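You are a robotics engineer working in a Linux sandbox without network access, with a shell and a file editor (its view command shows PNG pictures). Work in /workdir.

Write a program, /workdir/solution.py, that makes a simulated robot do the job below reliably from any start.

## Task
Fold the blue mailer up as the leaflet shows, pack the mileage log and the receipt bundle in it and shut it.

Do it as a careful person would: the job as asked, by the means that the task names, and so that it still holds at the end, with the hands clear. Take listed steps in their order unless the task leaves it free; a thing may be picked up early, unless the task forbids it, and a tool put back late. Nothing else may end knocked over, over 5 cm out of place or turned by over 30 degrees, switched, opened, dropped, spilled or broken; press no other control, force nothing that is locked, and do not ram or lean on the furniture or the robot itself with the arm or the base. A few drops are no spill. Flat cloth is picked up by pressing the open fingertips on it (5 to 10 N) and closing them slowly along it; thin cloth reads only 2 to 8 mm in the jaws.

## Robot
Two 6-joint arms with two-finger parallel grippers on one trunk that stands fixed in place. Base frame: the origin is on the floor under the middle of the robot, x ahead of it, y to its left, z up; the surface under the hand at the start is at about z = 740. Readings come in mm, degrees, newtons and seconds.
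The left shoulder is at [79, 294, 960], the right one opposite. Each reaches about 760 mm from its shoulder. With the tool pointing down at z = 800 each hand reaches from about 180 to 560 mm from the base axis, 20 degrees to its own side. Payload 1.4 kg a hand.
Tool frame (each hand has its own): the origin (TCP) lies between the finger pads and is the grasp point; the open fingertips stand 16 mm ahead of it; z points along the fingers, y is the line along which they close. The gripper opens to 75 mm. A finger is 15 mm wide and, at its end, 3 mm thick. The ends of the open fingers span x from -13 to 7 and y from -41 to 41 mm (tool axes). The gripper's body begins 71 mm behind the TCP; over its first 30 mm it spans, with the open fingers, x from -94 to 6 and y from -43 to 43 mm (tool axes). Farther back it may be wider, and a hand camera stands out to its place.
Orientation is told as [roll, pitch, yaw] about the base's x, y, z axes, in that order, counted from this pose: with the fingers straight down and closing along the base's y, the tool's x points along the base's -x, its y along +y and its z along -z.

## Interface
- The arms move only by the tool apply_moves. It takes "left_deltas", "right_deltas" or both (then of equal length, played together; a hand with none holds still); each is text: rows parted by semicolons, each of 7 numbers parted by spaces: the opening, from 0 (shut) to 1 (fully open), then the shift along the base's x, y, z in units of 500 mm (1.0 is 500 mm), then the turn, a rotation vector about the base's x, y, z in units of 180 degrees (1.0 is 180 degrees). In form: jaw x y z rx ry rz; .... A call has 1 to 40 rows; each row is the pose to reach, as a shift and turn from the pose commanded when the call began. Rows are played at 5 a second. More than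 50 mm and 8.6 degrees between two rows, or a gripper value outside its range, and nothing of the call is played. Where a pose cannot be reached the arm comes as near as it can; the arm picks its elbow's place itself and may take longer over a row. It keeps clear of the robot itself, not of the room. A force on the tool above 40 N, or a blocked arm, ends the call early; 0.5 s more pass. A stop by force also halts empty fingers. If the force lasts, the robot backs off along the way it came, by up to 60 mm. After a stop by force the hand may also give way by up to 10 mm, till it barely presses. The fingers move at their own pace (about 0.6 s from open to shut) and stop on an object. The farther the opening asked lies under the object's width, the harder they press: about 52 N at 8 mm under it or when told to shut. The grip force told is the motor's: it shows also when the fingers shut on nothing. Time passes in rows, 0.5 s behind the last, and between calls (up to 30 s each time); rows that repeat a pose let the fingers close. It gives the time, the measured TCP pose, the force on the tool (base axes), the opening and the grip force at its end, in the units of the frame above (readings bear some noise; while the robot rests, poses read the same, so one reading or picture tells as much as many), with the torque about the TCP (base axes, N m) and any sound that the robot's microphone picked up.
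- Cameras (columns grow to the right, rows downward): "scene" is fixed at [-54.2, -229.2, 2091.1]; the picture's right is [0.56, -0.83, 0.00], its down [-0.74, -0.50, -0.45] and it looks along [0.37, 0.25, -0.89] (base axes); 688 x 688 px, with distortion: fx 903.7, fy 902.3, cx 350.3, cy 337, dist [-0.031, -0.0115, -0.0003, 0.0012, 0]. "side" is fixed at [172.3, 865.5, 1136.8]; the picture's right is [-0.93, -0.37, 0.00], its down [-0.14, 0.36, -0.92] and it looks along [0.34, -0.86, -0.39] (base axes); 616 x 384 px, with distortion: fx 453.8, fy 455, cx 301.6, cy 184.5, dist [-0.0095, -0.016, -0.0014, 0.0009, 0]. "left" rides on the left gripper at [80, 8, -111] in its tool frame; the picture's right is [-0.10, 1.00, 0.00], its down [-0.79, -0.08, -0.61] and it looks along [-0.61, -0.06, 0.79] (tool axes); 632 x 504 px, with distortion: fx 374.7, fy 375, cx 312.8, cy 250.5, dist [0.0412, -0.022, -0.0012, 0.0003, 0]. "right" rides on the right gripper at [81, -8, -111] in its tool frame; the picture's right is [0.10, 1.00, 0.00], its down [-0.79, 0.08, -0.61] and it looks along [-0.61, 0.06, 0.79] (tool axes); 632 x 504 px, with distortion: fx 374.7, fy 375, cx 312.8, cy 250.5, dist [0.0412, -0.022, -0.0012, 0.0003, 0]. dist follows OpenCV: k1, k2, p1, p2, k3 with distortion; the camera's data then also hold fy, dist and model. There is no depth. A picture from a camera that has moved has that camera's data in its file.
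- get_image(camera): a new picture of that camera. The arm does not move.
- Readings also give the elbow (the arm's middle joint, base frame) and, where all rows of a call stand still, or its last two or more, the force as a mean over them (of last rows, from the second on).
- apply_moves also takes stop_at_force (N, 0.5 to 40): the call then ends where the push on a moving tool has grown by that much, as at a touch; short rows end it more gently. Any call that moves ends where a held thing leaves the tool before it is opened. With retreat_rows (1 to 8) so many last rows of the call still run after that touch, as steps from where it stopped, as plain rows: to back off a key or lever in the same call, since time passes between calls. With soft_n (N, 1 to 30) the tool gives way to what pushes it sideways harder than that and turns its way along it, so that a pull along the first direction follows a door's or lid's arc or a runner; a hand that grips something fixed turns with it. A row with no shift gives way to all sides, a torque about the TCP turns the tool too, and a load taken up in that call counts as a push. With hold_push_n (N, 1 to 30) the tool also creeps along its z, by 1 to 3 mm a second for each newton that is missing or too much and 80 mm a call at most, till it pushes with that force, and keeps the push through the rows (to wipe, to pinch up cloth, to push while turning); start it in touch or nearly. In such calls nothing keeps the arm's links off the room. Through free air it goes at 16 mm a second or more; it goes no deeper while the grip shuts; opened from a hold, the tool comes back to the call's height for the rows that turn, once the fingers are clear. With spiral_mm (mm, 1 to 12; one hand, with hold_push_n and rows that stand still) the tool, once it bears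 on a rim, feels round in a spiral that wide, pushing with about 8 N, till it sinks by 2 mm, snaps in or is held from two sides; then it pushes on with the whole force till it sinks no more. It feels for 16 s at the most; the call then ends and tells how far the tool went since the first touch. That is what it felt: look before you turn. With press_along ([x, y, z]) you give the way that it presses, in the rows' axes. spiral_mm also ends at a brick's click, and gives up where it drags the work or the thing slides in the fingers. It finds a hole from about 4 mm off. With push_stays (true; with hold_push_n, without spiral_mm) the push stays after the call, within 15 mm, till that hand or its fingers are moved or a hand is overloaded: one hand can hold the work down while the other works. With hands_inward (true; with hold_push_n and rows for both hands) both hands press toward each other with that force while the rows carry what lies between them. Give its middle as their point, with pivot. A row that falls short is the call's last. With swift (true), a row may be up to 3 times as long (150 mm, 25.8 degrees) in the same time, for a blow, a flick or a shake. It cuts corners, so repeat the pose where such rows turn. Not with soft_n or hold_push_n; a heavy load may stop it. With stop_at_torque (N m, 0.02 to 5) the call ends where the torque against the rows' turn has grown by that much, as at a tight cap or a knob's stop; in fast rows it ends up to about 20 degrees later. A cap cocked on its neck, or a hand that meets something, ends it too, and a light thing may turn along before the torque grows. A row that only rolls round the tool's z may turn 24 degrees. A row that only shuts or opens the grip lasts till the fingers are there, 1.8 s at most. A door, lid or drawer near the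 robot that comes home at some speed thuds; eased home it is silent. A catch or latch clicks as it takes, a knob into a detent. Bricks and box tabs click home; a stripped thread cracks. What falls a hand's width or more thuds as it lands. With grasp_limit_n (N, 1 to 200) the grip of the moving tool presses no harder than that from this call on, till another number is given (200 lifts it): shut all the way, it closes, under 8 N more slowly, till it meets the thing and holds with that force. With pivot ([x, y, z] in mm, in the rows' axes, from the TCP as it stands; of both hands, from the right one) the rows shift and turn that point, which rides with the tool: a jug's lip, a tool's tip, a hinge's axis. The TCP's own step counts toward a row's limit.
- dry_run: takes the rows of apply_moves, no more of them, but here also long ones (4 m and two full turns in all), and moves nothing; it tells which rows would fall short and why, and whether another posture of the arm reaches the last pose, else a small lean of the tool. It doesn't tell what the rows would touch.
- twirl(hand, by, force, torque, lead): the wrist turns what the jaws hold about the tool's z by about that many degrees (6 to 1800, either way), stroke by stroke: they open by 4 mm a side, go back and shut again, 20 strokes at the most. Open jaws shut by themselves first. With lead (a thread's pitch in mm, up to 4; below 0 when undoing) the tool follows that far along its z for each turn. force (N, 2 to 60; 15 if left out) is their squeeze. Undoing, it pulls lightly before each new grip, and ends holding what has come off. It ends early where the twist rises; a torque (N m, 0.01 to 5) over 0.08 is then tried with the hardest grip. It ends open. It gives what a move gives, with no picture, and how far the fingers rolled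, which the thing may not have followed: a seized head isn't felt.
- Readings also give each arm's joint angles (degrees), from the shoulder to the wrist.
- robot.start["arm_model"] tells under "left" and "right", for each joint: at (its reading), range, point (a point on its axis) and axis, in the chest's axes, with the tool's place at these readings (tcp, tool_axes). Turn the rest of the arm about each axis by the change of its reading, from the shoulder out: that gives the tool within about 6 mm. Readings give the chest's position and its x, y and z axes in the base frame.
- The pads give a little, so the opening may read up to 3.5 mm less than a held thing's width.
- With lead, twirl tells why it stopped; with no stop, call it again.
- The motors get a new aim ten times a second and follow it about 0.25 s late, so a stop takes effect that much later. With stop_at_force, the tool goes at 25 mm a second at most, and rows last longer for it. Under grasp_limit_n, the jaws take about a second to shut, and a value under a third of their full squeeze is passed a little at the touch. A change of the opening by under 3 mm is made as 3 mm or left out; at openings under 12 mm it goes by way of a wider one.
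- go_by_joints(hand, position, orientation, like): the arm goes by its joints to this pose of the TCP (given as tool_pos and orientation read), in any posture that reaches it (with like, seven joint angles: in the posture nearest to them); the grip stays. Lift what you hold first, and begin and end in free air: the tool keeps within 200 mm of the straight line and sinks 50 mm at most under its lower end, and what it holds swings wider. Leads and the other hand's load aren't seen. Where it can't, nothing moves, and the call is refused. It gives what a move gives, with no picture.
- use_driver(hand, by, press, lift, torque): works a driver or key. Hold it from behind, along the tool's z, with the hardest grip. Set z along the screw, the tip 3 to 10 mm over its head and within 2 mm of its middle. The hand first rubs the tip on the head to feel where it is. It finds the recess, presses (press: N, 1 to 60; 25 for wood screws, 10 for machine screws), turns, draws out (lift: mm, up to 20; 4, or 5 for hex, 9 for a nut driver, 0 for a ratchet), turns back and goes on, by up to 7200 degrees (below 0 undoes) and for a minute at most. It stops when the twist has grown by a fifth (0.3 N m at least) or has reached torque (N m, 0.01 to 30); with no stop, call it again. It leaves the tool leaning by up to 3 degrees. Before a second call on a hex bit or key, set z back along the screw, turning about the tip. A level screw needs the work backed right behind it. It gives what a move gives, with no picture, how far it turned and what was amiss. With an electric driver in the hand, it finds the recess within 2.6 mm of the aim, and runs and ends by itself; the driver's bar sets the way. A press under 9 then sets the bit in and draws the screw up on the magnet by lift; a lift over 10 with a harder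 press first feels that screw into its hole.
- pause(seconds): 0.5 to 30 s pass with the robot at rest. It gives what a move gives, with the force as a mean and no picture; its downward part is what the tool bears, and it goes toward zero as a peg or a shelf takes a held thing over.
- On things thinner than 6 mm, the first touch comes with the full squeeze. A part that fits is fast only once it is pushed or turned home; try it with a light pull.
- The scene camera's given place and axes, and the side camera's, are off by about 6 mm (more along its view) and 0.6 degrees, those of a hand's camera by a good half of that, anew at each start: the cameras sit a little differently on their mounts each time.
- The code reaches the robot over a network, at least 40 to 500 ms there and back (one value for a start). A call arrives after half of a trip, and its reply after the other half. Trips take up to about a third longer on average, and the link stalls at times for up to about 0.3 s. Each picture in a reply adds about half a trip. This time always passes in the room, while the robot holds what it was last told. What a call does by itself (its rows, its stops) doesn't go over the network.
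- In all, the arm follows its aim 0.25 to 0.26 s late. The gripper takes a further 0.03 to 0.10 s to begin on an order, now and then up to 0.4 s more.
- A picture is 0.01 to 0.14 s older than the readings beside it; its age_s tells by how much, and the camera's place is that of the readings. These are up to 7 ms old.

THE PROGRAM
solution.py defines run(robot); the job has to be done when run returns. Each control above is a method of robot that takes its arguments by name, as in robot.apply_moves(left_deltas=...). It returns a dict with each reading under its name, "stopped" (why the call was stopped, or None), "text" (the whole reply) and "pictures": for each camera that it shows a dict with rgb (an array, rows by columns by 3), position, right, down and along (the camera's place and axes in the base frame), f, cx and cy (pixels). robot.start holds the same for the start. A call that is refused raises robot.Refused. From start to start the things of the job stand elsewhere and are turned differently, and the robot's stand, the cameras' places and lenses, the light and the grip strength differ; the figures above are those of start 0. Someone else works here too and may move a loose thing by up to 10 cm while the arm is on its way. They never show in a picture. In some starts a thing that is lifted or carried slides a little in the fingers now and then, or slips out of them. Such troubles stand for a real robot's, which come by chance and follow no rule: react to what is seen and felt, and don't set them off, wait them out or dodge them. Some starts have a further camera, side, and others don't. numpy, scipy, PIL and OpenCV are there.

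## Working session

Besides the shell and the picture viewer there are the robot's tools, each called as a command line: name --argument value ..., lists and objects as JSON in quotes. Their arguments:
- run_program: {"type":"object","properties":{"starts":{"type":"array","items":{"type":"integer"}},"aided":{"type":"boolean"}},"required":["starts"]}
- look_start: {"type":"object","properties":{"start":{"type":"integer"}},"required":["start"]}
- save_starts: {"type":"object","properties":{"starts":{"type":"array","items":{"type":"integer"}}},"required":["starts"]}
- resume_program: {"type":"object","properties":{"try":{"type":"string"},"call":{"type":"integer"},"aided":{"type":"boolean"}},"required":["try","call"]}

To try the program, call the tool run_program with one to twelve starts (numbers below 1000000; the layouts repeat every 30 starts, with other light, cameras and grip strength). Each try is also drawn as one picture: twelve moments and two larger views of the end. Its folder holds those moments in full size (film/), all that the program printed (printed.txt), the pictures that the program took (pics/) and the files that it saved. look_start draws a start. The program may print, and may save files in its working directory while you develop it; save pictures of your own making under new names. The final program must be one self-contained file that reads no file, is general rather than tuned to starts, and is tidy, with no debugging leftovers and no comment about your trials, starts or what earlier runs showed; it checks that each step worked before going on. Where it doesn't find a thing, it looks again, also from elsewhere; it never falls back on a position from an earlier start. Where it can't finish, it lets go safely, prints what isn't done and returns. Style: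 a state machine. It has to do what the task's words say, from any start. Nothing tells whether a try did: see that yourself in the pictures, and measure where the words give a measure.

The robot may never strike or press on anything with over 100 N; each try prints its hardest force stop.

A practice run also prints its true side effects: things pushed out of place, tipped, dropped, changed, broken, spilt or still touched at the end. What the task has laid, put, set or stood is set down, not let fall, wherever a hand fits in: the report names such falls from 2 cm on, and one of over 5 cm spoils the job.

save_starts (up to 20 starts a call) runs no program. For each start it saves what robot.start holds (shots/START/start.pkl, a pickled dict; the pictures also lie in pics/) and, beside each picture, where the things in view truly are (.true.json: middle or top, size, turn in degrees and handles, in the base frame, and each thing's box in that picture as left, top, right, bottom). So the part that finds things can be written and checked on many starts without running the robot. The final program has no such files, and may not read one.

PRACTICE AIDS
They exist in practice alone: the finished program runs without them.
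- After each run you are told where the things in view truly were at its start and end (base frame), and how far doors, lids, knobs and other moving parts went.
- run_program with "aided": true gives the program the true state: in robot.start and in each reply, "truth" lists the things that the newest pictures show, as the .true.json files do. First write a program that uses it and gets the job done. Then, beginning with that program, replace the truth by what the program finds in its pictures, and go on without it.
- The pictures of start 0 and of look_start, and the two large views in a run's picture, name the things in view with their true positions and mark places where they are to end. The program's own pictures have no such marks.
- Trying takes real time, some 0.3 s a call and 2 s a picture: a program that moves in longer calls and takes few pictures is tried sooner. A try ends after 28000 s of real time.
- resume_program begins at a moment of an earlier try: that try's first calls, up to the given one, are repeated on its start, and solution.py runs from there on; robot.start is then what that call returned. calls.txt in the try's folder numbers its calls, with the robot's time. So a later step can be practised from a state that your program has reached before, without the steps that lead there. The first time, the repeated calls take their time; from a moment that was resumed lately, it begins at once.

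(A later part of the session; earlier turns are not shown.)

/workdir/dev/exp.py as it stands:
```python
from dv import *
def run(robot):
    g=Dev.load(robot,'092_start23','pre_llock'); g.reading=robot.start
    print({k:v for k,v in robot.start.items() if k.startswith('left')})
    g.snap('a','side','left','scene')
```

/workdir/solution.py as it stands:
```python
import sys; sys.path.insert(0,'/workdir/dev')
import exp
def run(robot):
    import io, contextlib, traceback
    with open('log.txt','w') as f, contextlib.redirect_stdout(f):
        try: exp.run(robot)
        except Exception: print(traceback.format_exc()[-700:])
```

```bash
cd /workdir; cat src/f_machine.py src/c_witems.py; cat dev/dv.py
```

```text
# ---------------------------------------------------------------- the state machine

Step = namedtuple('Step', 'name hold work args', defaults=((),))
PLAN = [
    Step('fold up the back wall', Holding.hold_base, Folding.fold_back_wall),
    Step('fold up the front wall', Holding.hold_base, Folding.fold_front_wall),
    Step('turn in the left ears', Holding.hold_front_wall, Folding.fold_ears, ['left']),
    Step('raise the left side', Holding.hold_front_wall, Folding.raise_strip, ['left']),
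    Step('right the back wall', Holding.hold_front_wall, Folding.right_back_wall),
    Step('lock the left side', Holding.hold_front_wall, Folding.lock_wall, ['left']),
    Step('turn in the right ears', Holding.hold_left_wall, Folding.fold_ears, ['right']),
    Step('raise the right side', Holding.hold_left_wall, Folding.raise_strip, ['right']),
    Step('lock the right side', Holding.hold_left_wall, Folding.lock_wall, ['right']),
    Step('pack the mileage log', Holding.stand_to_pack, Packing.pack, [ITEMS[0], 0]),
    Step('pack the receipt bundle', Holding.stand_to_pack, Packing.pack, [ITEMS[1], THICK]),
    Step('fold the right wing', Holding.hold_lid, Shutting.fold_wing, ['right']),
    Step('fold the tuck flap', Holding.hold_lid, Shutting.fold_tuck),
    Step('fold the left wing', Holding.hold_front, Shutting.fold_wing, ['left']),
    Step('shut the lid', Holding.stand_to_shut, Shutting.shut_lid)]
TRIES = 5


class Job(Shutting):
    """Each state returns the next one. A trouble leads to back_off, to release or, after too many, to give_up."""

    def __init__(self, robot):
        super().__init__(robot)
        self.plan, self.troubles, self.calibrated = list(PLAN), 0, False

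    def run(self, state=None):
        state = state or self.begin
        while state:
            try:
                state = state()
            except (Trouble, self.robot.Refused) as trouble:
                state = self.react(state, trouble)

    def react(self, state, trouble):
        print(f'Trouble in trying to {self.plan[0].name}: {trouble}')
        self.troubles += 1
        if self.troubles >= TRIES:
            return self.give_up
        return self.back_off if state == self.work and self.hold and not isinstance(trouble, Lost) else self.release

    def begin(self):
        self.move(step=40, turn=8, **{hand: [self.parked(hand)._replace(width=FULL_WIDTH)] for hand in HANDS})
        return self.search

    def search(self):
        if not self.calibrated:
            self.belief = Belief(self.arms)
        self.find_mailer()
        self.park(*HANDS)
        if not self.calibrated:
            self.calibrate()
            self.calibrated = True
        if self.plan[0].work == Folding.fold_front_wall and self.belief.angle('front wall') > 35:
            self.plan.pop(0)
        return self.take_hold

    def take_hold(self):
        hold = self.plan[0].hold
        if hold != self.hold:
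            self.hold = None
            hold(self)
            self.hold = hold
        return self.work

    def work(self):
        step = self.plan[0]
        if not step.work(self, *step.args):
            raise Trouble('the check fails')
        self.plan.pop(0)
        self.troubles = 0
        return self.take_hold if self.plan else self.finish

    def back_off(self):
        """The working hand gets clear, the holding one stays."""
        for hand in HANDS:
            if hand != self.holder:
                self.withdraw(hand)
        return self.take_hold

    def clear_hands(self):
        self.hold = None
        for hand in sorted(HANDS, key=lambda hand: hand == self.holder):
            with contextlib.suppress(Trouble, self.robot.Refused):
                if hand == self.holder:
                    self.lay_down()
            with contextlib.suppress(Trouble, self.robot.Refused):
                self.withdraw(hand)
        self.carry_with(None)
        if self.belief.angle('front wall') > 35 and self.belief.angle('left inner wall') < 80:
            self.belief.expect('front wall', 66, 8)

    def release(self):
        self.clear_hands()
        return self.search

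    def give_up(self):
        self.clear_hands()
        print('Not done:', ', '.join(step.name for step in self.plan))

    def finish(self):
        print('The mailer is folded, packed and shut.')


def run(robot):
    Job(robot).run()


# ---------------------------------------------------------------- the things to pack

THICK, TRAY = 16.0, 4.0
BRIGHT, GREEN, YELLOW = np.array([[1, 1, 1], [-3, 3, 0], [3, 0, -3]]) / 3
# least, least_packed: how well the marks must show outside and inside the mailer.
# marks: (a colour that falls off across a line of the top face, by about how much, a point, the way across, half its length)
Item = namedtuple('Item', 'name breadth least least_packed marks')
ITEMS = [
    Item('mileage log', 52, 0.43, 0.28,
         [(GREEN, 0.35, (u, s * 26), (0, s), 16) for u in (-39, -6, 27) for s in (1, -1)]
         + [(GREEN, 0.35, (u, v), (np.sign(u), 0), 11) for u in (-56, 44) for v in (-13, 13)]
         + [(BRIGHT, 0.3, (u, 0), (np.sign(50 - u), 0), 22) for u in (44, 56)]),
    Item('receipt bundle', 50, 0.55, 0.62,
         [(BRIGHT, 0.3, (u, s * 25), (0, s), 16) for u in (-33, 33) for s in (1, -1)]
         + [(BRIGHT, 0.3, (s * 50, v), (s, 0), 11) for v in (-13, 13) for s in (1, -1)]
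         + [(YELLOW, 0.2, (s * 16, v), (s, 0), 11) for v in (-13, 13) for s in (1, -1)])]


def find_item(picture, camera, item, middle, reach, top):
    """Best pose of an item's underside near a place, and how well its marks show there (1 at best)."""
    step, border = max(2, reach / 80), 70
    n, m = int((reach + border) / step), int(border / step)
    offsets = np.stack(np.meshgrid(*[np.arange(-n, n + 1) * step] * 2, [0], indexing='ij'), -1)[:, :, 0]
    seen = put(inv(camera), offsets + [*middle[:2], top])
    pixels = picture.project(seen)
    view = np.log(sample(cv2.GaussianBlur(picture.rgb, (0, 0), 0.8), pixels).astype(np.float32) + 12)
    view = np.dstack([view, picture.shows(pixels) & (seen[..., 2] > 20)]).astype(np.float32)
    best = (-np.inf, None)
    for yaw in range(0, 360, 4):
        turned = cv2.warpAffine(view, cv2.getRotationMatrix2D((n, n), -yaw, 1), view.shape[:2])
        score, means = 0, {}
        for colour, fall, point, across, half in item.marks:
            size = tuple(int((7 if c else 2 * half) / step) | 1 for c in across[::-1])
            if size not in means:
                means[size] = cv2.blur(turned, size)
            inner, outer = (means[size][m + i:i - m, m + j:j - m] for i, j in
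                            np.round((np.array(point) + np.outer([-4, 4], across)) / step).astype(int))
            known = np.minimum(inner[..., 3], outer[..., 3]) > 0.9
            shown = np.tanh((inner - outer)[..., :3] @ colour.astype(np.float32) / fall)
            score = score + known * np.clip(2.5 * shown - 0.6, -0.8, shown.clip(0)) / len(item.marks)
        i, j = np.unravel_index(score.argmax(), score.shape)
        if score[i, j] > best[0]:
            best = (score[i, j], flat(*middle[:2], yaw, top - THICK) @ frame(p=offsets[i + m, j + m]))
    return best[1], best[0]
from core import *
import sys,pickle,os,time,glob,traceback
np.set_printoptions(precision=1,suppress=True,linewidth=200)
FAKE=False
def short(n): return ''.join(w[0] for w in n.split())
TAGS='bw fw lears lraise rbw llock rears rraise rlock log bundle rwing tuck lwing shut'.split()
class Spy:
    """logs truth and odd texts"""
    def __init__(s,robot): s.calls=0; s.robot=robot; s.Refused=robot.Refused; s.start=robot.start; s.truth={}; s.fresh=[]; s.take(robot.start,True)
    def take(s,r,quiet=False):
        if r.get('truth'):
            s.fresh=[t['name'].replace('blue mailer ','') for t in r['truth']]; s.truth.update(zip(s.fresh,r['truth']))
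        if 'left_tool_pos' in r:
            s.r=r; extra=[l[:150].replace('; the commanded pose is now the measured one','').replace('the held thing left the tool','LEFT') for l in r['text'].split('\n') if l and not l.startswith(('t:','left_','right_','chest','left joints','right joints','stops so far'))]
            if extra and not quiet: print('   >>',r['t'],extra)
        elif 'heard' in str(r.get('text')): print('   >> (pic)',[l for l in r['text'].split('\n') if 'heard' in l])
        return r
    def __getattr__(s,n):
        f=getattr(s.robot,n)
        def call(**k):
            s.calls+=1; return s.take(f(**k))
        return call
    def angles(s):
        m=s.truth.get('blue mailer')
        if not m: return ''
        return f"box {np.round(m['centre']).astype(int).tolist()} {m['yaw']+90:.0f} tilt {m['tilt']} "+' '.join(f"{short(n)}={s.truth[n]['now']:.0f}" for n in CREASES if n in s.fresh and abs(s.truth[n]['now'])>.9)
class Dev(Job):
    until=None
    def __init__(s,robot):
        s.n=0; s.spy=Spy(robot); super().__init__(s.spy)
    def dump(s,data,cam,tag,**more):
        s.n+=1
        pickle.dump(dict(data,cam=cam,tag=tag,read={k:v for k,v in s.reading.items() if k not in('pictures','truth','text')},truth=dict(s.spy.truth),fresh=s.spy.fresh,x=s.belief.x.copy(),cov=s.belief.cov.copy(),slack=s.belief.slack.copy(),anchor=s.belief.anchor.copy(),root=s.belief.root,**more),open(f'snap_{s.n:03d}_{cam}.pkl','wb'))
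    def picture(s,camera,tag=''):
        pic=super().picture(camera)
        s.dump(dict(rgb=pic.rgb,position=pic.pose[:3,3],right=pic.pose[:3,0],down=pic.pose[:3,1],along=pic.pose[:3,2],f=pic.focal[0],fy=pic.focal[1],cx=pic.centre[0],cy=pic.centre[1],dist=pic.dist),camera,tag,hidden=np.packbits(pic.hidden),joints=pic.joints,mount=pic.mount,width=pic.width,own=True); return pic
    def look(s,camera,*a,**k):
        seen=None
        try: seen=super().look(camera,*a,**k); return seen
        finally:
            B=s.belief.mailer(); T=s.spy.truth
            err=' '.join(f"{short(n)}{s.belief.angle(n)-T[n]['now']:+.0f}" for n in CREASES if n in s.spy.fresh and abs(s.belief.angle(n)-T[n]['now'])>7)
            print(f"  look {s.n} {camera} {seen.met if seen else '-'}/{seen.due if seen else '-'} at {put(B,[0,0,1.5])} {heading(B[:3,0]):.0f} tilt {np.degrees(np.arccos(min(1,B[2,2]))):.0f}",' '.join(f'{short(n)}={a:.0f}' for n,a in s.belief.angles().items() if abs(a)>2),'| TRUE',s.spy.angles(),'| ERR '+err if err else '')
    def snap(s,tag,*cams):
        for c in cams or('side',):
            try: s.dump(s.listen(s.spy.get_image(camera=c))['pictures'][c],c,tag)
            except s.robot.Refused: pass
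        print(f"[{tag}] t={s.reading['t']:.0f}",s.spy.angles())
    def grip(s,hand,width):
        super().grip(hand,width)
        if width==0 and not FAKE: print(f"  grip {sys._getframe(1).f_code.co_name} {hand} w={s.width(hand)} F={s.reading[hand+'_gripper_force']}")
    def peek(s,cam='side'): s.listen(s.spy.get_image(camera=cam))
    def say(s,tag,*hands,at=TIP):
        o=''; B=s.belief.mailer()
        for h in hands: o+=f" | {h[0].upper()} tip {put(inv(B)@s.tool(h),at)} F {B[:3,:3].T@np.array(s.reading.get(h+'_mean force',s.reading[h+'_ft_force']))} w {s.width(h)}"
        print(f' {tag}',s.spy.angles(),o)
    def trust(s):
        for n in CREASES:
            if n in s.spy.truth: s.belief.expect(n,s.spy.truth[n]['now'],1)
    def tag(s): return TAGS[len(PLAN)-len(s.plan)] if s.plan else 'end'
    def work(s):
        tag=s.tag(); s.save('pre_'+tag)
        nxt=super().work(); s.snap(tag,'scene')
        return None if tag==s.until else nxt
    def search(s):
        nxt=super().search(); s.save('search_'+s.tag()); return nxt
    def react(s,state,trouble):
        print('!!',s.tag(),state.__name__,'>'.join(f.name for f in traceback.extract_tb(trouble.__traceback__)[1:]),'call',s.spy.calls,'snap',s.n+1)
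        s.snap('TROUBLE','scene','left','right','side'); s.save(f'trouble{s.spy.calls}')
        return super().react(state,trouble)
    def save(s,tag):
        if os.path.exists(f'state_{tag}.pkl'): tag+=f'_{s.spy.calls}'
        d={k:v for k,v in s.__dict__.items() if k not in('robot','spy','until') and not callable(v)}; d['reading']={k:v for k,v in s.reading.items() if k!='pictures'}
        d['plan']=len(s.plan); d['hold']=s.hold and s.hold.__name__
        pickle.dump((d,s.spy.calls,s.spy.truth),open(f'state_{tag}.pkl','wb')); print('CP',tag,'call',s.spy.calls,'t',s.reading['t'])
    @classmethod
    def load(cls,robot,run,tag):
        s=cls.__new__(cls); s.robot=s.spy=Spy(robot); Job.__init__(s,s.spy)
        d,s.spy.calls,s.spy.truth=pickle.load(open(glob.glob(f'/workdir/runs/{run}*/state_{tag}.pkl')[0],'rb')); s.__dict__.update(d)
        s.plan=PLAN[len(PLAN)-d['plan']:]; s.hold=d['hold'] and getattr(Holding,d['hold'])
        return s
```

```bash
cd /workdir; cat src/c_vision.py
```

```text
# ---------------------------------------------------------------- pictures

class Picture:
    def __init__(self, name, data):
        self.name, self.rgb = name, np.asarray(data['rgb'])
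        self.pose = frame(squared_up(np.array([data['right'], data['down'], data['along']], float).T), data['position'])
        self.focal = np.array([data['f'], data.get('fy', data['f'])], float)
        self.centre = np.array([data['cx'], data['cy']], float)
        self.dist = np.array(data.get('dist', [0] * 5), float)
        r, g, b = np.moveaxis(self.rgb.astype(np.float32), 2, 0)
        light = 2 * b + g + r
        self.blue = cv2.GaussianBlur((2 * b - g - r - 0.04 * light) / (cv2.GaussianBlur(light, (0, 0), 3) + 40),
                                     (0, 0), 0.7)
        self.hidden = np.zeros(self.blue.shape, np.uint8)
        self.joints = self.mount = self.width = None

    def project(self, points):
        """Pixels of points given in the camera's own axes."""
        z = np.maximum(points[..., 2], 1e-3)
        x, y = points[..., 0] / z, points[..., 1] / z
        k1, k2, p1, p2, k3 = self.dist
        r2 = np.minimum(x * x + y * y, 2.0)
        g = 1 + r2 * (k1 + r2 * (k2 + r2 * k3))
        return self.centre + self.focal * np.stack([x * g + 2 * p1 * x * y + p2 * (r2 + 2 * x * x),
                                                    y * g + 2 * p2 * x * y + p1 * (r2 + 2 * y * y)], -1)

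    def shows(self, pixels, margin=4):
        h, w = self.blue.shape
        inside = np.all((pixels > margin) & (pixels < [w - 1 - margin, h - 1 - margin]), -1)
        index = np.clip(pixels, 0, [w - 1, h - 1]).astype(int)
        return inside & (self.hidden[index[..., 1], index[..., 0]] == 0)

    def hide(self, hulls, grow=15):
        """Marks what lies behind convex bodies, given in the camera's axes."""
        mask = np.zeros_like(self.hidden)
        for hull in hulls:
            hull = hull[hull[:, 2] > 5]
            if len(hull):
                cv2.fillConvexPoly(mask, cv2.convexHull(np.clip(self.project(hull), -3e3, 3e3).astype(np.int32)), 1)
        self.hidden |= cv2.dilate(mask, np.ones((grow, grow), np.uint8))


def sample(image, pixels):
    pixels = pixels.astype(np.float32)
    return cv2.remap(image, pixels[..., 0], pixels[..., 1], cv2.INTER_LINEAR, borderMode=cv2.BORDER_REPLICATE)


def edge_response(image, pixels, normals, radius):
    """How much the image falls off across each edge at offsets from -radius to radius, and its value beyond."""
    offsets = np.arange(-radius - 2, radius + 3.0)
    line = pixels[:, None] + normals[:, None] * offsets[:, None]
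    along = (normals[:, ::-1] * [-2, 2])[:, None]
    profile = (sample(image, line - along) + sample(image, line) + sample(image, line + along)) / 3
    beyond = (profile[:, 3:-1] + profile[:, 4:]) / 2
    return (profile[:, :-4] + profile[:, 1:-3]) / 2 - beyond, np.minimum(profile[:, 3:-1], profile[:, 4:])


def find_edges(image, pixels, normals, radii):
    """Offset of the best step from blue to not blue along each normal, and whether there is one."""
    radius = int(radii.max()) + 1
    step, beyond = edge_response(image, pixels, normals, radius)
    far = np.arange(-radius, radius + 1) / radii[:, None]
    score = np.where((np.abs(far) <= 1) & (beyond < 0.16), np.minimum(step, 0.3) * (1 - 0.5 * far ** 2), 0)
    score[:, 1:-1] *= (step[:, 1:-1] >= step[:, :-2]) & (step[:, 1:-1] >= step[:, 2:])
    best, rows = score[:, 1:-1].argmax(1) + 1, np.arange(len(pixels))
    a, b, c = step[rows, best - 1], step[rows, best], step[rows, best + 1]
    return best - radius + np.clip(0.5 * (a - c) / np.minimum(a - 2 * b + c, -1e-6), -1, 1), score[rows, best] > 0.05


def hand_hulls(width):
    """The fingers, their carriage, the motor and the camera as convex bodies in the tool's frame."""
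    finger = [(6, 0, 16), (6, 2, 16), (-5, 0, 16), (-5, 2, 16), (6, 0, -58), (6, 24, -58), (-70, 0, -45), (-70, 18, -45),
              (-94, 0, -60), (-94, 24, -60)]

    def block(xs, ys, zs):
        return np.array([(x, y, z) for x in xs for y in ys for z in zs], float)

    half = max(43, width / 2 + 24)
    return [(np.array(finger, float) + [0, width / 2, 0]) * [1, s, 1] for s in (1, -1)] + [
        block((6, -94), (-half, half), (-58, -82)), block((-12, -76), (-32, 32), (-82, -200)),
        block((-12, 96), (-18, 18), (-98, -130))]


def find_fingertips(picture, camera):
    """Pairs of a fingertip (tool's frame) and its pixel, found by the finger's outline."""
    light = cv2.GaussianBlur(np.log(picture.rgb[..., 1:].astype(np.float32).sum(2) + 40), (0, 0), 0.8)
    found, back = [], inv(camera)
    shifts = np.stack(np.meshgrid(np.arange(-18, 18.1, 0.5), np.arange(-18, 18.1, 0.5)), -1).reshape(-1, 2)
    for s in (1, -1):
        corners = np.array([(5.5, 6.8, -7), (5.5, 1.7, 16), (5.5, 0, 16), (-4.5, 0, 16), (-19, 0, 1)])
        corners = (corners + [0, picture.width / 2, 0]) * [1, s, 1]
        outline = picture.project(put(back, corners))
        score = 0
        for a, b, n in zip(outline, outline[1:], (8, 3, 4, 4)):
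            normal = unit((b - a)[::-1] * [-s, s])
            at = shifts[:, None] + a + (b - a) * ((np.arange(n) + 0.5) / n)[:, None]
            score = score + np.clip(sample(light, at + 1.2 * normal) - sample(light, at - 1.2 * normal), -0.1, 0.6).sum(1)
        if score.max() > 3.5:
            found.append((corners[2], outline[2] + shifts[score.argmax()]))
    return found


def find_outline(picture, camera, angles, middle, reach):
    """The best place on the table for the mailer's outline on the blue in a picture, within reach of a point."""
    xs, ys = np.add.outer(middle[:2], [-reach, reach])
    step, pad = 4.0, 64
    grid = np.stack(np.meshgrid(np.arange(xs[0] - pad * step, xs[1] + pad * step + 1, step),
                                np.arange(ys[0] - pad * step, ys[1] + pad * step + 1, step), indexing='ij'), -1)
    seen = put(inv(camera), np.dstack([grid, np.full(grid.shape[:2], TABLE + CARD)]))
    pixels = picture.project(seen)
    r, g, b = np.moveaxis(sample(cv2.GaussianBlur(picture.rgb, (0, 0), 1), pixels).astype(np.float32), 2, 0)
    known = picture.shows(pixels) & (seen[..., 2] > 20)
    blue = known & (sample(picture.blue, pixels) > 0.14) & (b > 50)
    green = known & ~blue & (g > r + 0.08 * g) & (g > 0.93 * b) & (g > 30)
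    best, eye = (-np.inf, None), camera[:3, 3]
    for yaw in range(-69, 70, 3):
        inside = np.zeros((2 * pad + 1, 2 * pad + 1), np.uint8)
        for name, pose in unfolded(angles).items():
            corners = put(flat(*middle[:2], yaw) @ pose, np.insert(PANELS[name].outline, 2, CARD, 1))
            shadow = eye + (corners - eye) * (TABLE + CARD - eye[2]) / (corners[:, 2:] - eye[2]) - middle
            cv2.fillPoly(inside, [np.round(shadow[:, 1::-1] / step + pad).astype(np.int32)], 1)
        rim = cv2.dilate(inside, np.ones((9, 9), np.uint8)) - inside
        score = cv2.matchTemplate(blue.astype(np.float32) - green, inside.astype(np.float32) - rim, cv2.TM_CCORR)
        i, j = np.unravel_index(score.argmax(), score.shape)
        if score[i, j] / inside.sum() > best[0]:
            best = (score[i, j] / inside.sum(), flat(xs[0] + i * step, ys[0] + j * step, yaw))
    return best[1]


def find_lid(picture, seen_from, angles):
    """The lid angle that best explains the blue that stands out beyond the outline of the shut mailer."""
    def covered(lid):
        mask = np.zeros_like(picture.hidden)
        for name, pose in unfolded({**angles, 'lid': lid}).items():
            corners = put(seen_from @ pose, np.insert(PANELS[name].outline, 2, CARD / 2, 1))
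            cv2.fillPoly(mask, [picture.project(corners).round().astype(np.int32)], 1)
        return mask

    beyond = (cv2.dilate(covered(90), np.ones((9, 9), np.uint8)) | picture.hidden) == 0
    votes = np.where(picture.blue > 0.14, 1, -1) * beyond
    return max(range(90, -1, -3), key=lambda lid: np.sum(votes * covered(lid)) - 25 * (lid < 90))


# ---------------------------------------------------------------- what the robot believes

Edges = namedtuple('Edges', 'panel world pixels normals gradient')


class Sighting(namedtuple('Sighting', 'due met')):
    def worth(self):
        return self.met - 0.5 * (self.due - self.met)

    def share(self):
        return self.met / max(self.due, 1)

    def fails(self):
        return self.met < 0.45 * self.due - 8


class Belief:
    """A Kalman filter over the arms' and cameras' errors, the mailer's place and its fold angles."""

    OFFSETS = {'left': slice(0, 6), 'right': slice(15, 21)}
    FOOT = {'left': slice(6, 9), 'right': slice(21, 24)}
    MOUNT = {'left': slice(9, 15), 'right': slice(24, 30), 'scene': slice(30, 36)}
    PLACE, FOLDS = slice(36, 42), slice(42, 42 + len(CREASES))

    def __init__(self, arms):
        self.arms = arms
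        per_arm = [2.2] * 6 + [3] * 3 + [3, 3, 8] + [0.3] * 3
        spread = np.array(per_arm * 2 + [6, 6, 18, 0.5, 0.5, 0.5] + [1] * 6 + [0.1] * len(CREASES))
        self.x, self.cov = np.zeros(len(spread)), np.diag(spread ** 2.0)
        self.anchor, self.root, self.last_joints = np.eye(4), 'base', {}
        self.slack = np.full(len(CREASES), 0.1)  # by how much each fold may change unseen

    def copy(self):
        twin = copy.copy(self)
        twin.x, twin.cov, twin.slack = self.x.copy(), self.cov.copy(), self.slack.copy()
        return twin

    def root_pose(self):
        change = self.x[self.PLACE]
        return frame(rot(change[3:]) @ self.anchor[:3, :3], self.anchor[:3, 3] + change[:3])

    def mailer(self):
        return self.root_pose() @ inv(unfolded(self.angles())[self.root])

    def put_root(self, pose, spread=None):
        self.anchor, self.x[self.PLACE] = pose, 0
        if spread is not None:
            self.cov[self.PLACE], self.cov[:, self.PLACE] = 0, 0
            self.loosen(self.PLACE, spread)

    def hang_from(self, name):
        """From now on the other panels' places follow from this one's."""
        self.put_root(self.mailer() @ unfolded(self.angles())[name])
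        self.root = name

    def lay_mailer(self, shift, turn, pose=None):
        """The mailer lies on the table, about where it was believed to be."""
        pose, self.root = self.mailer() if pose is None else pose, 'base'
        self.put_root(flat(*pose[:2, 3], heading(pose[:3, 0])), [shift, shift, 0.05, 0.05, 0.05, turn])

    def angles(self):
        return dict(zip(CREASES, self.x[self.FOLDS]))

    def angle(self, name):
        return self.x[self.FOLDS][CREASES.index(name)]

    def expect(self, name, angle, spread):
        i = self.FOLDS.start + CREASES.index(name)
        self.x[i], self.cov[i], self.cov[:, i] = angle, 0, 0
        self.cov[i, i], self.slack[CREASES.index(name)] = spread ** 2, spread

    def loosen(self, part, spread):
        self.cov[part, part] += np.diag(np.square(spread))

    def tool(self, hand, joints):
        return frame(p=self.x[self.FOOT[hand]]) @ self.arms[hand].forward(joints + self.x[self.OFFSETS[hand]])

    def joints_for(self, hand, pose, near):
        offsets = self.x[self.OFFSETS[hand]]
        q, error = self.arms[hand].solve(frame(p=-self.x[self.FOOT[hand]]) @ pose, near + offsets)
        return q - offsets, error

    def mount_error(self, name):
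        error = self.x[self.MOUNT[name]]
        return frame(rot(error[3:]), error[:3])

    def camera(self, picture):
        if picture.name in HANDS:
            return self.tool(picture.name, picture.joints) @ picture.mount @ self.mount_error(picture.name)
        return picture.pose @ self.mount_error(picture.name)

    def update(self, J, residual, noise):
        gain = self.cov @ J.T @ inv(J @ self.cov @ J.T + np.eye(len(J)) * noise ** 2)
        self.x = self.x + gain @ residual
        self.cov = self.cov - gain @ J @ self.cov

    def see_fingertips(self, picture):
        part = self.MOUNT[picture.name]
        for tip, pixel in find_fingertips(picture, picture.mount @ self.mount_error(picture.name)):
            def shown(error):
                return picture.project(put(inv(picture.mount @ frame(rot(error[3:]), error[:3])), tip))
            J, error = np.zeros((2, len(self.x))), self.x[part]
            J[:, part] = np.array([(shown(error + 0.01 * e) - shown(error)) / 0.01 for e in np.eye(6)]).T
            miss = pixel - shown(error)
            if miss @ inv(J @ self.cov @ J.T + np.eye(2)) @ miss < 16:
                self.update(J, miss, 1.0)

    def edges(self, picture, camera, mailer, angles):
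        """The edges that should show as the end of a blue face."""
        poses = {name: mailer @ pose for name, pose in unfolded(angles).items()}
        stack, eye = np.array([poses[name] for name in NAMES])[EDGE_PANEL], camera[:3, 3]
        middle = np.einsum('nij,nj->ni', stack[:, :3, :3], EDGE_PLACE) + stack[:, :3, 3]
        out = np.einsum('nij,nj->ni', stack[:, :3, :3], EDGE_OUT)
        sight = unit(eye - middle)
        facing = np.sum(stack[:, :3, 2] * sight, 1)
        face = stack[:, :3, 2] * np.sign(facing)[:, None]
        rounded = unit(np.cross(sight, np.cross(out, face)))
        world, back = middle + np.where(EDGE_CUT[:, None], face, rounded) * CARD / 2, inv(camera)
        local = put(back, world)
        pixels = picture.project(local)
        motion = np.stack([picture.project(local + 0.1 * back[:3, k]) - pixels for k in range(3)], -1) / 0.1
        along = np.einsum('nij,nj->ni', motion, np.cross(face, out))
        normals = unit(along[:, ::-1] * [-1, 1] + 1e-9)
        gradient = np.einsum('ni,nij->nj', normals, motion)
        sign = np.sign(np.sum(gradient * out, 1))[:, None]
        normals, gradient = normals * sign, gradient * sign
        cut_shows = EDGE_CUT & (-CARD * np.sum(gradient * face, 1) > 2)
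        clear = first_hit(poses, eye, middle - 1.5 * out)[1] == EDGE_PANEL
        share, _ = first_hit(poses, eye, world + np.where(EDGE_CUT[:, None], 4 * unit(gradient), 0))
        ok = clear & (np.isinf(share) | cut_shows & (share > 1.02)) & (np.abs(facing) > 0.15)
        ok &= (local[:, 2] > 30) & picture.shows(pixels)
        return Edges(EDGE_PANEL[ok], world[ok], pixels[ok], normals[ok], gradient[ok]), poses

    def edge_jacobian(self, picture, camera, edges, poses):
        """How far each edge moves along its normal, in pixels, with each part of the state."""
        J = np.zeros((len(edges.panel), len(self.x)))

        def turning(points, axes):
            return np.radians(np.einsum('nk,njk->nj', edges.gradient, np.cross(axes, edges.world[:, None] - points)))

        J[:, self.MOUNT[picture.name]] = -np.c_[edges.gradient @ camera[:3, :3], turning(camera[:3, 3], camera[:3, :3].T)]
        if picture.name in HANDS:
            _, points, axes = self.arms[picture.name].chain(picture.joints + self.x[self.OFFSETS[picture.name]])
            J[:, self.OFFSETS[picture.name]] = -turning(points, axes)
            J[:, self.FOOT[picture.name]] = -edges.gradient
        J[:, self.PLACE] = np.c_[edges.gradient, turning(poses[self.root][:3, 3], np.eye(3))]
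        hinges = np.array([put(poses[name], PANELS[name].hinge) for name in CREASES])
        axes = np.array([poses[name][:3, :3] @ np.cross(PANELS[name].out, EZ) for name in CREASES])
        J[:, self.FOLDS] = turning(hinges, axes) * (CARRIED[edges.panel] - CARRIED[NAMES.index(self.root)])
        return J

    def fit(self, picture, reach):
        """Fits the mailer's edges to a picture. Returns how many edge points were due and how many were met."""
        if picture.name in HANDS:
            moved = np.abs(picture.joints - self.last_joints.get(picture.name, picture.joints))
            self.loosen(self.OFFSETS[picture.name], 0.04 + 0.15 * np.tanh(moved / 15))
            self.last_joints = {**self.last_joints, picture.name: picture.joints}
        prior, weight = self.x, inv(self.cov)
        for limit in reach * np.array([1, 0.8, 0.6, 0.45, 0.3, 0.2, 0.15, 0.1, 0.1]):
            camera = self.camera(picture)
            edges, poses = self.edges(picture, camera, self.mailer(), self.angles())
            if len(edges.panel) < 10:
                self.x = prior
                return Sighting(0, 0)
            J = self.edge_jacobian(picture, camera, edges, poses)
            radii = np.clip(2.5 * np.sqrt(np.sum(J @ self.cov * J, 1)), 4, max(limit, 4))
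            offsets, found = find_edges(picture.blue, edges.pixels, edges.normals, radii)
            found &= picture.shows(edges.pixels + offsets[:, None] * edges.normals)
            step, scale = np.zeros(len(prior)), np.maximum(1, radii / 5)
            for _ in range(4):
                w = found / (1 + ((offsets - J @ step) / scale) ** 2) / (1.5 * scale) ** 2
                cov = inv(weight + J.T @ (J * w[:, None]))
                step = cov @ (J.T @ (w * offsets) + weight @ (prior - self.x))
            self.x = self.x + step
        self.cov = (cov + cov.T) / 2
        self.put_root(self.root_pose())
        return Sighting(len(found), np.sum(found & (np.abs(offsets - J @ step) < 2)))

    def rivals(self, guesses):
        """This belief, some in which everything has shifted, and one for each guess at a fold angle."""
        yield self.copy()
        aloft = self.mailer()[2, 3] > TABLE + 5
        for shift, guess in [(5, None)] + [(3, guess) for guess in guesses] + [(14, None)]:
            rival = self.copy()
            rival.loosen(self.PLACE, shift * np.array([1, 1, aloft, 0.6 * aloft, 0.6 * aloft, 0.6]))
            rival.loosen(self.FOLDS, self.slack)
            if guess:
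                rival.expect(*guess, 7)
            yield rival

    def after(self, picture, reach, guesses=()):
        """The belief that explains a picture best, and how well it does."""
        self.loosen(self.FOLDS, self.slack / 4)
        best, best_seen = None, None
        for rival in self.rivals(guesses):
            seen = rival.fit(picture, reach if best is None else 1.4 * reach)
            if best is None or seen.worth() > best_seen.worth() + 3 + 0.04 * seen.due:
                best, best_seen = rival, seen
            if not guesses and seen.met >= 0.85 * seen.due:
                break
        return best, best_seen
```

```bash
cd /workdir; cat ll lg; ls runs | tail -20; ls runs/093_start23; cat dev/mk.py; cat dev/sheet.py
```

```text
#!/bin/bash
# short log: troubles and one line of steps
n=$(ls -d /workdir/runs/* | tail -1 | sed 's/.*runs\///; s/_.*//'); n=${1:-$n}
for d in /workdir/runs/${n}_*; do echo "== $(basename $d)"; grep -v '^CP\|^  grip\|^  look\|^  File\|^    \|: LEFT' $d/log.txt | sed -E 's/\.0([],])/\1/g' | awk '/^\[TROUBLE/{print "";print;next} /^\[/{printf "%s%s ",$1,substr($2,3);next} /heard: click/{printf "(click %s) ",$2;next} {print "";print}' | grep -v '^$' | cut -c1-${W:-260}; done
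#!/bin/bash
n=$(ls -d /workdir/runs/* | tail -1 | sed 's/.*runs\///; s/_.*//'); n=${1:-$n}
for d in /workdir/runs/${n}_*; do echo $d; grep -v '^CP\|stops so far: [0-9]*, the hardest at [0-9]* N.\]' $d/log.txt | sed -E "${S:-s/^$//}" | cut -c1-${W:-210}; grep '^CP' $d/log.txt | awk '{printf "%s=%s ",$2,$4}'; echo; done
085_start27
086_start0
086_start10
086_start13
086_start21
086_start27
086_start7
087_start21
088_start21
089_start21
090_start10
091_start10
091_start13
091_start21
091_start27
092_start12
092_start13
092_start21
092_start23
093_start23
calls.txt
film
film.png
log.txt
pics
printed.txt
snap_032_side.pkl
snap_033_left.pkl
snap_034_scene.pkl
solution.py
import glob
src=''.join(open(f).read() for f in sorted(glob.glob('/workdir/src/[a-z]_*.py')))
open('/workdir/dev/core.py','w').write(src)
import sys,glob,pickle,cv2,numpy as np,os
def sheet(run,cams=None,sel=None,cols=3,w=632,out='/workdir/pics/v.png',crop=True):
    sys.path.insert(0,'/workdir/dev'); from lib import camT,proj,ap,inv
    ims=[]
    for f in sorted(glob.glob(run+'/snap_*.pkl')):
        n=int(os.path.basename(f).split('_')[1]); 
        if sel and not(sel[0]<=n<=sel[1]): continue
        p=pickle.load(open(f,'rb'))
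        if cams and p['cam'] not in cams: continue
        im=np.ascontiguousarray(p['rgb'][...,::-1]); h=int(w*.8)
        if p['cam'] in('left','right'): im=cv2.resize(im[::-1,::-1],(w,h),interpolation=cv2.INTER_AREA)
        else:
            c=np.array(p['truth']['blue mailer']['centre'])+[0,0,40] if 'blue mailer' in p['truth'] else np.array([320,130,780.])
            Pc=ap(inv(camT(p)),c); u=proj(p,Pc); half=230*p['f']/Pc[2]; k=w/2/half
            im=cv2.warpAffine(im,np.array([[k,0,w/2-k*u[0]],[0,k,h/2-k*u[1]]]),(w,h),flags=cv2.INTER_CUBIC)
        im=np.ascontiguousarray(im)
        im=(255*(im/255.)**.8).astype(np.uint8)
        cv2.putText(im,f"{n} {p['cam']} {p['tag']}",(4,18),0,.55,(0,0,0),3);cv2.putText(im,f"{n} {p['cam']} {p['tag']}",(4,18),0,.55,(0,255,255),1)
        ims.append(im)
    while len(ims)%cols: ims.append(ims[0]*0)
    cv2.imwrite(out,np.vstack([np.hstack(ims[i:i+cols]) for i in range(0,len(ims),cols)]))
if __name__=='__main__':
    import argparse; a=argparse.ArgumentParser(); a.add_argument('-r',default=None); a.add_argument('-c',default=''); a.add_argument('-s',type=int,nargs=2); a.add_argument('-n',type=int,default=3); a.add_argument('-w',type=int,default=500)
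    a=a.parse_args(); run=sorted(glob.glob('/workdir/runs/'+(a.r or '')+'*'))[-1]; print(run)
    sheet(run,a.c.split(',') if a.c else None,a.s,a.n,a.w)
```

```bash
cd /workdir; python3 dev/sheet.py -r 093_start23 -n 3 -w 520; W=220 ./lg 092 | sed -n '/092_start23/,$p' | sed -n '/llock/,$p' | head -30
```

```text
/workdir/runs/093_start23
[llock] t=337 box [384, 232, 742] 3 tilt 0 fw=89 bw=90 lfe=89 lbe=89 low=90 lwt=95 liw=84 row=1
  look 33 scene -/- at [333.8 250.1 741.5] -24 tilt 0 fw=89 bw=90 lfe=90 lbe=90 low=90 lwt=93 liw=87 rbe=-24 | TRUE box [402, 230, 741] -6 tilt 0 fw=89 bw=89 l=-1 tf=1 lfe=89 lbe=89 low=90 lwt=93 liw=86 
!! rears take_hold take_hold>hold_left_wall>look>look call 149 snap 34
[TROUBLE] t=365 box [401, 230, 741] -6 tilt 0 fw=89 bw=89 l=-1 tf=1 lfe=89 low=90 lwt=93 liw=86 rbe=-27
Trouble in trying to turn in the right ears: the scene camera does not show the mailer where it should be
  look 39 left 83/93 at [389.9 228.7 741.5] -5 tilt 0 fw=87 bw=89 lfe=90 lbe=90 low=90 lwt=93 liw=87 rbe=-26 | TRUE box [402, 227, 741] -6 tilt 0 fw=89 bw=89 l=-1 tf=1 lfe=89 low=90 lwt=93 liw=86 rbe=-27 
  look 40 scene 142/153 at [363.4 254.2 741.5] -21 tilt 0 fw=89 bw=89 lfe=90 lbe=90 low=90 lwt=93 liw=87 rbe=-26 | TRUE box [376, 252, 742] -22 tilt 0 fw=89 bw=89 l=-1 tf=1 lfe=90 low=90 lwt=92 liw=89 rbe=-27 
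  look 41 right 71/84 at [363.3 254.5 741.5] -21 tilt 0 fw=89 bw=88 lfe=90 lbe=90 low=90 lwt=93 liw=87 rbe=-23 | TRUE box [376, 253, 742] -22 tilt 0 fw=89 bw=89 l=-1 lfe=90 low=90 lwt=92 liw=89 rbe=-27 
  look 42 right 79/89 at [363.2 254.6 741.5] -21 tilt 0 fw=89 bw=88 lfe=90 lbe=90 low=90 lwt=93 liw=87 rbe=87 | TRUE box [376, 253, 741] -22 tilt 0 fw=89 lfe=90 lbe=90 low=90 lwt=92 liw=89 rbe=90 
  look 43 right 61/81 at [363.2 254.7 741.5] -21 tilt 0 fw=89 bw=88 lfe=90 lbe=90 low=90 lwt=93 liw=87 rbe=86 | TRUE box [376, 253, 741] -22 tilt 0 fw=89 bw=89 lfe=90 lbe=90 low=90 lwt=92 liw=89 
  look 44 right 96/112 at [367.6 255.9 741.5] -21 tilt 0 fw=89 bw=88 lfe=90 lbe=90 low=90 lwt=93 liw=87 rfe=86 rbe=85 | TRUE box [377, 253, 741] -22 tilt 0 fw=90 lfe=90 lbe=90 low=90 lwt=92 liw=89 rfe=93 rbe=90 
[rears] t=444 box [377, 253, 741] -22 tilt 0 fw=90 bw=89 l=-1 tf=1 lfe=90 lbe=90 low=90 lwt=92 liw=89 rfe=93 rbe=90
  look 46 scene 174/183 at [355.5 193.6 825.1] -8 tilt 19 fw=90 bw=88 lfe=90 lbe=90 low=90 lwt=93 liw=87 rfe=87 rbe=86 | TRUE box [368, 192, 827] -9 tilt 19 fw=90 bw=89 l=-1 tf=1 lfe=89 lbe=89 low=90 lwt=92 liw=89 rfe=93
  look 47 right 73/84 at [355.9 194.3 824.5] -8 tilt 19 fw=90 bw=87 lfe=90 lbe=90 low=90 lwt=93 liw=87 rfe=87 rbe=86 | TRUE box [368, 192, 827] -8 tilt 19 fw=90 bw=89 l=-1 lfe=89 lbe=89 low=90 lwt=92 liw=89 
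  look 48 right 131/161 at [367.1 150.9 741.5] -0 tilt 0 fw=89 bw=88 lfe=90 lbe=90 low=90 lwt=93 liw=87 rfe=87 rbe=86 row=40 | TRUE box [378, 148, 742] -1 tilt 0 fw=90 bw=89 lfe=89 lbe=89 low=90 lwt=91 liw=90 rfe=93 rwt=
[rraise] t=474 box [378, 148, 742] -1 tilt 0 fw=90 bw=89 l=-1 lfe=89 low=90 lwt=91 liw=90 rfe=93 rwt=1 riw=1
   >> 506.7 ['stopped in row 1 (right hand): LEFT']
   >> 507.8 ['stopped in row 1 (right hand): LEFT']
   >> 514.9 ['heard: click']
   >> 516.4 ["right hand out of reach, approached as far as the arm can: row 1 (row 1: the arm can't take that pose from this posture; short by 0.0 mm and 3.0 degre"]
!! rlock work work>work>lock_wall>press_wall_top>grip>move call 216 snap 50
[TROUBLE] t=516 box [380, 149, 741] -1 tilt 0 fw=90 bw=89 l=-1 lfe=89 low=90 lwt=91 liw=89 rfe=89 row=90 rwt=83 riw=97
Trouble in trying to lock the right side: a move was cut short: out of reach
  look 54 right 72/110 at [367.3 151.5 741.5] -0 tilt 0 fw=89 bw=88 lfe=90 lbe=90 low=90 lwt=93 liw=87 rfe=87 rbe=86 row=49 rwt=53 riw=53 | TRUE box [380, 149, 741] -1 tilt 0 fw=90 bw=89 l=-1 lfe=90 lbe=90 low=90 lwt=91 
!! rlock work work>work call 267 snap 55
[TROUBLE] t=637 box [379, 156, 741] -1 tilt 0 fw=90 bw=89 lfe=90 low=90 lwt=92 liw=88 rfe=89 row=90 rwt=85 riw=94
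Trouble in trying to lock the right side: the check fails
  look 59 right 80/117 at [367.6 158.4 741.5] -0 tilt 0 fw=89 bw=88 lfe=90 lbe=90 low=90 lwt=93 liw=87 rfe=82 rbe=86 row=53 rwt=52 riw=52 | TRUE box [379, 155, 741] -1 tilt 0 fw=90 bw=89 lfe=90 lbe=90 low=90 lwt=92 liw=8
!! rlock work work>work call 317 snap 60
[TROUBLE] t=760 box [379, 158, 741] 0 tilt 0 fw=90 bw=89 lfe=90 low=90 lwt=93 liw=88 rfe=89 row=90 rwt=95 riw=84
```

View /workdir/pics/v.png

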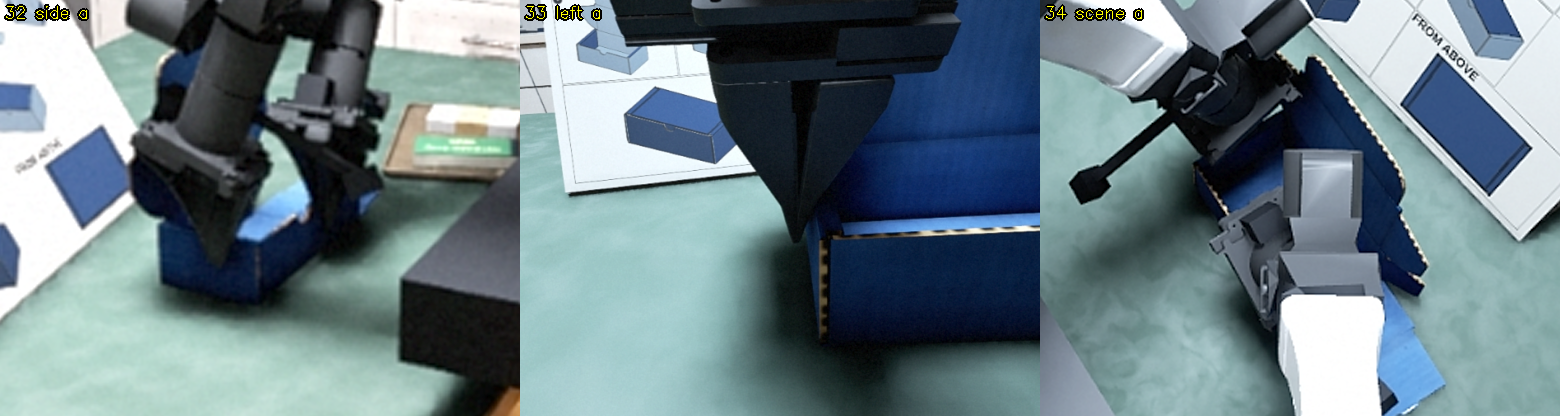

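```bash
cd /workdir; printf 'from dv import *\ndef run(robot):\n    Dev(robot).run()\n' > dev/exp.py; cp solution.py dev/stub.py; cd dev; python3 mk.py; mkdir -p src_093; cp ../src/*.py src_093/; python3 fake.py 23 | tail -5; df -h /workdir | tail -1; du -sh /workdir/runs
```

```text
tuck t=650  L [46.5 50.  93. ] q[ -9  40 110  44  42  71]: l=-2f llw=-2f  R [ 40.6 -40.7 216.3] q[ 46  34  66  53  68 -36]:  gap 80
lwing t=699  L [ 35.9 115.8 130.8] q[-20  39 102  65  43  56]:   R [-46.5 -42.   11. ] q[ 59  51  86  35  83 -27]: fw=-2f rlw=3b gap 39
shut t=770 gap 555
The mailer is folded, packed and shut.
cpu 7.1
/dev/vda        252G  5.2G   76G   7% /
3.5G	/workdir/runs
```

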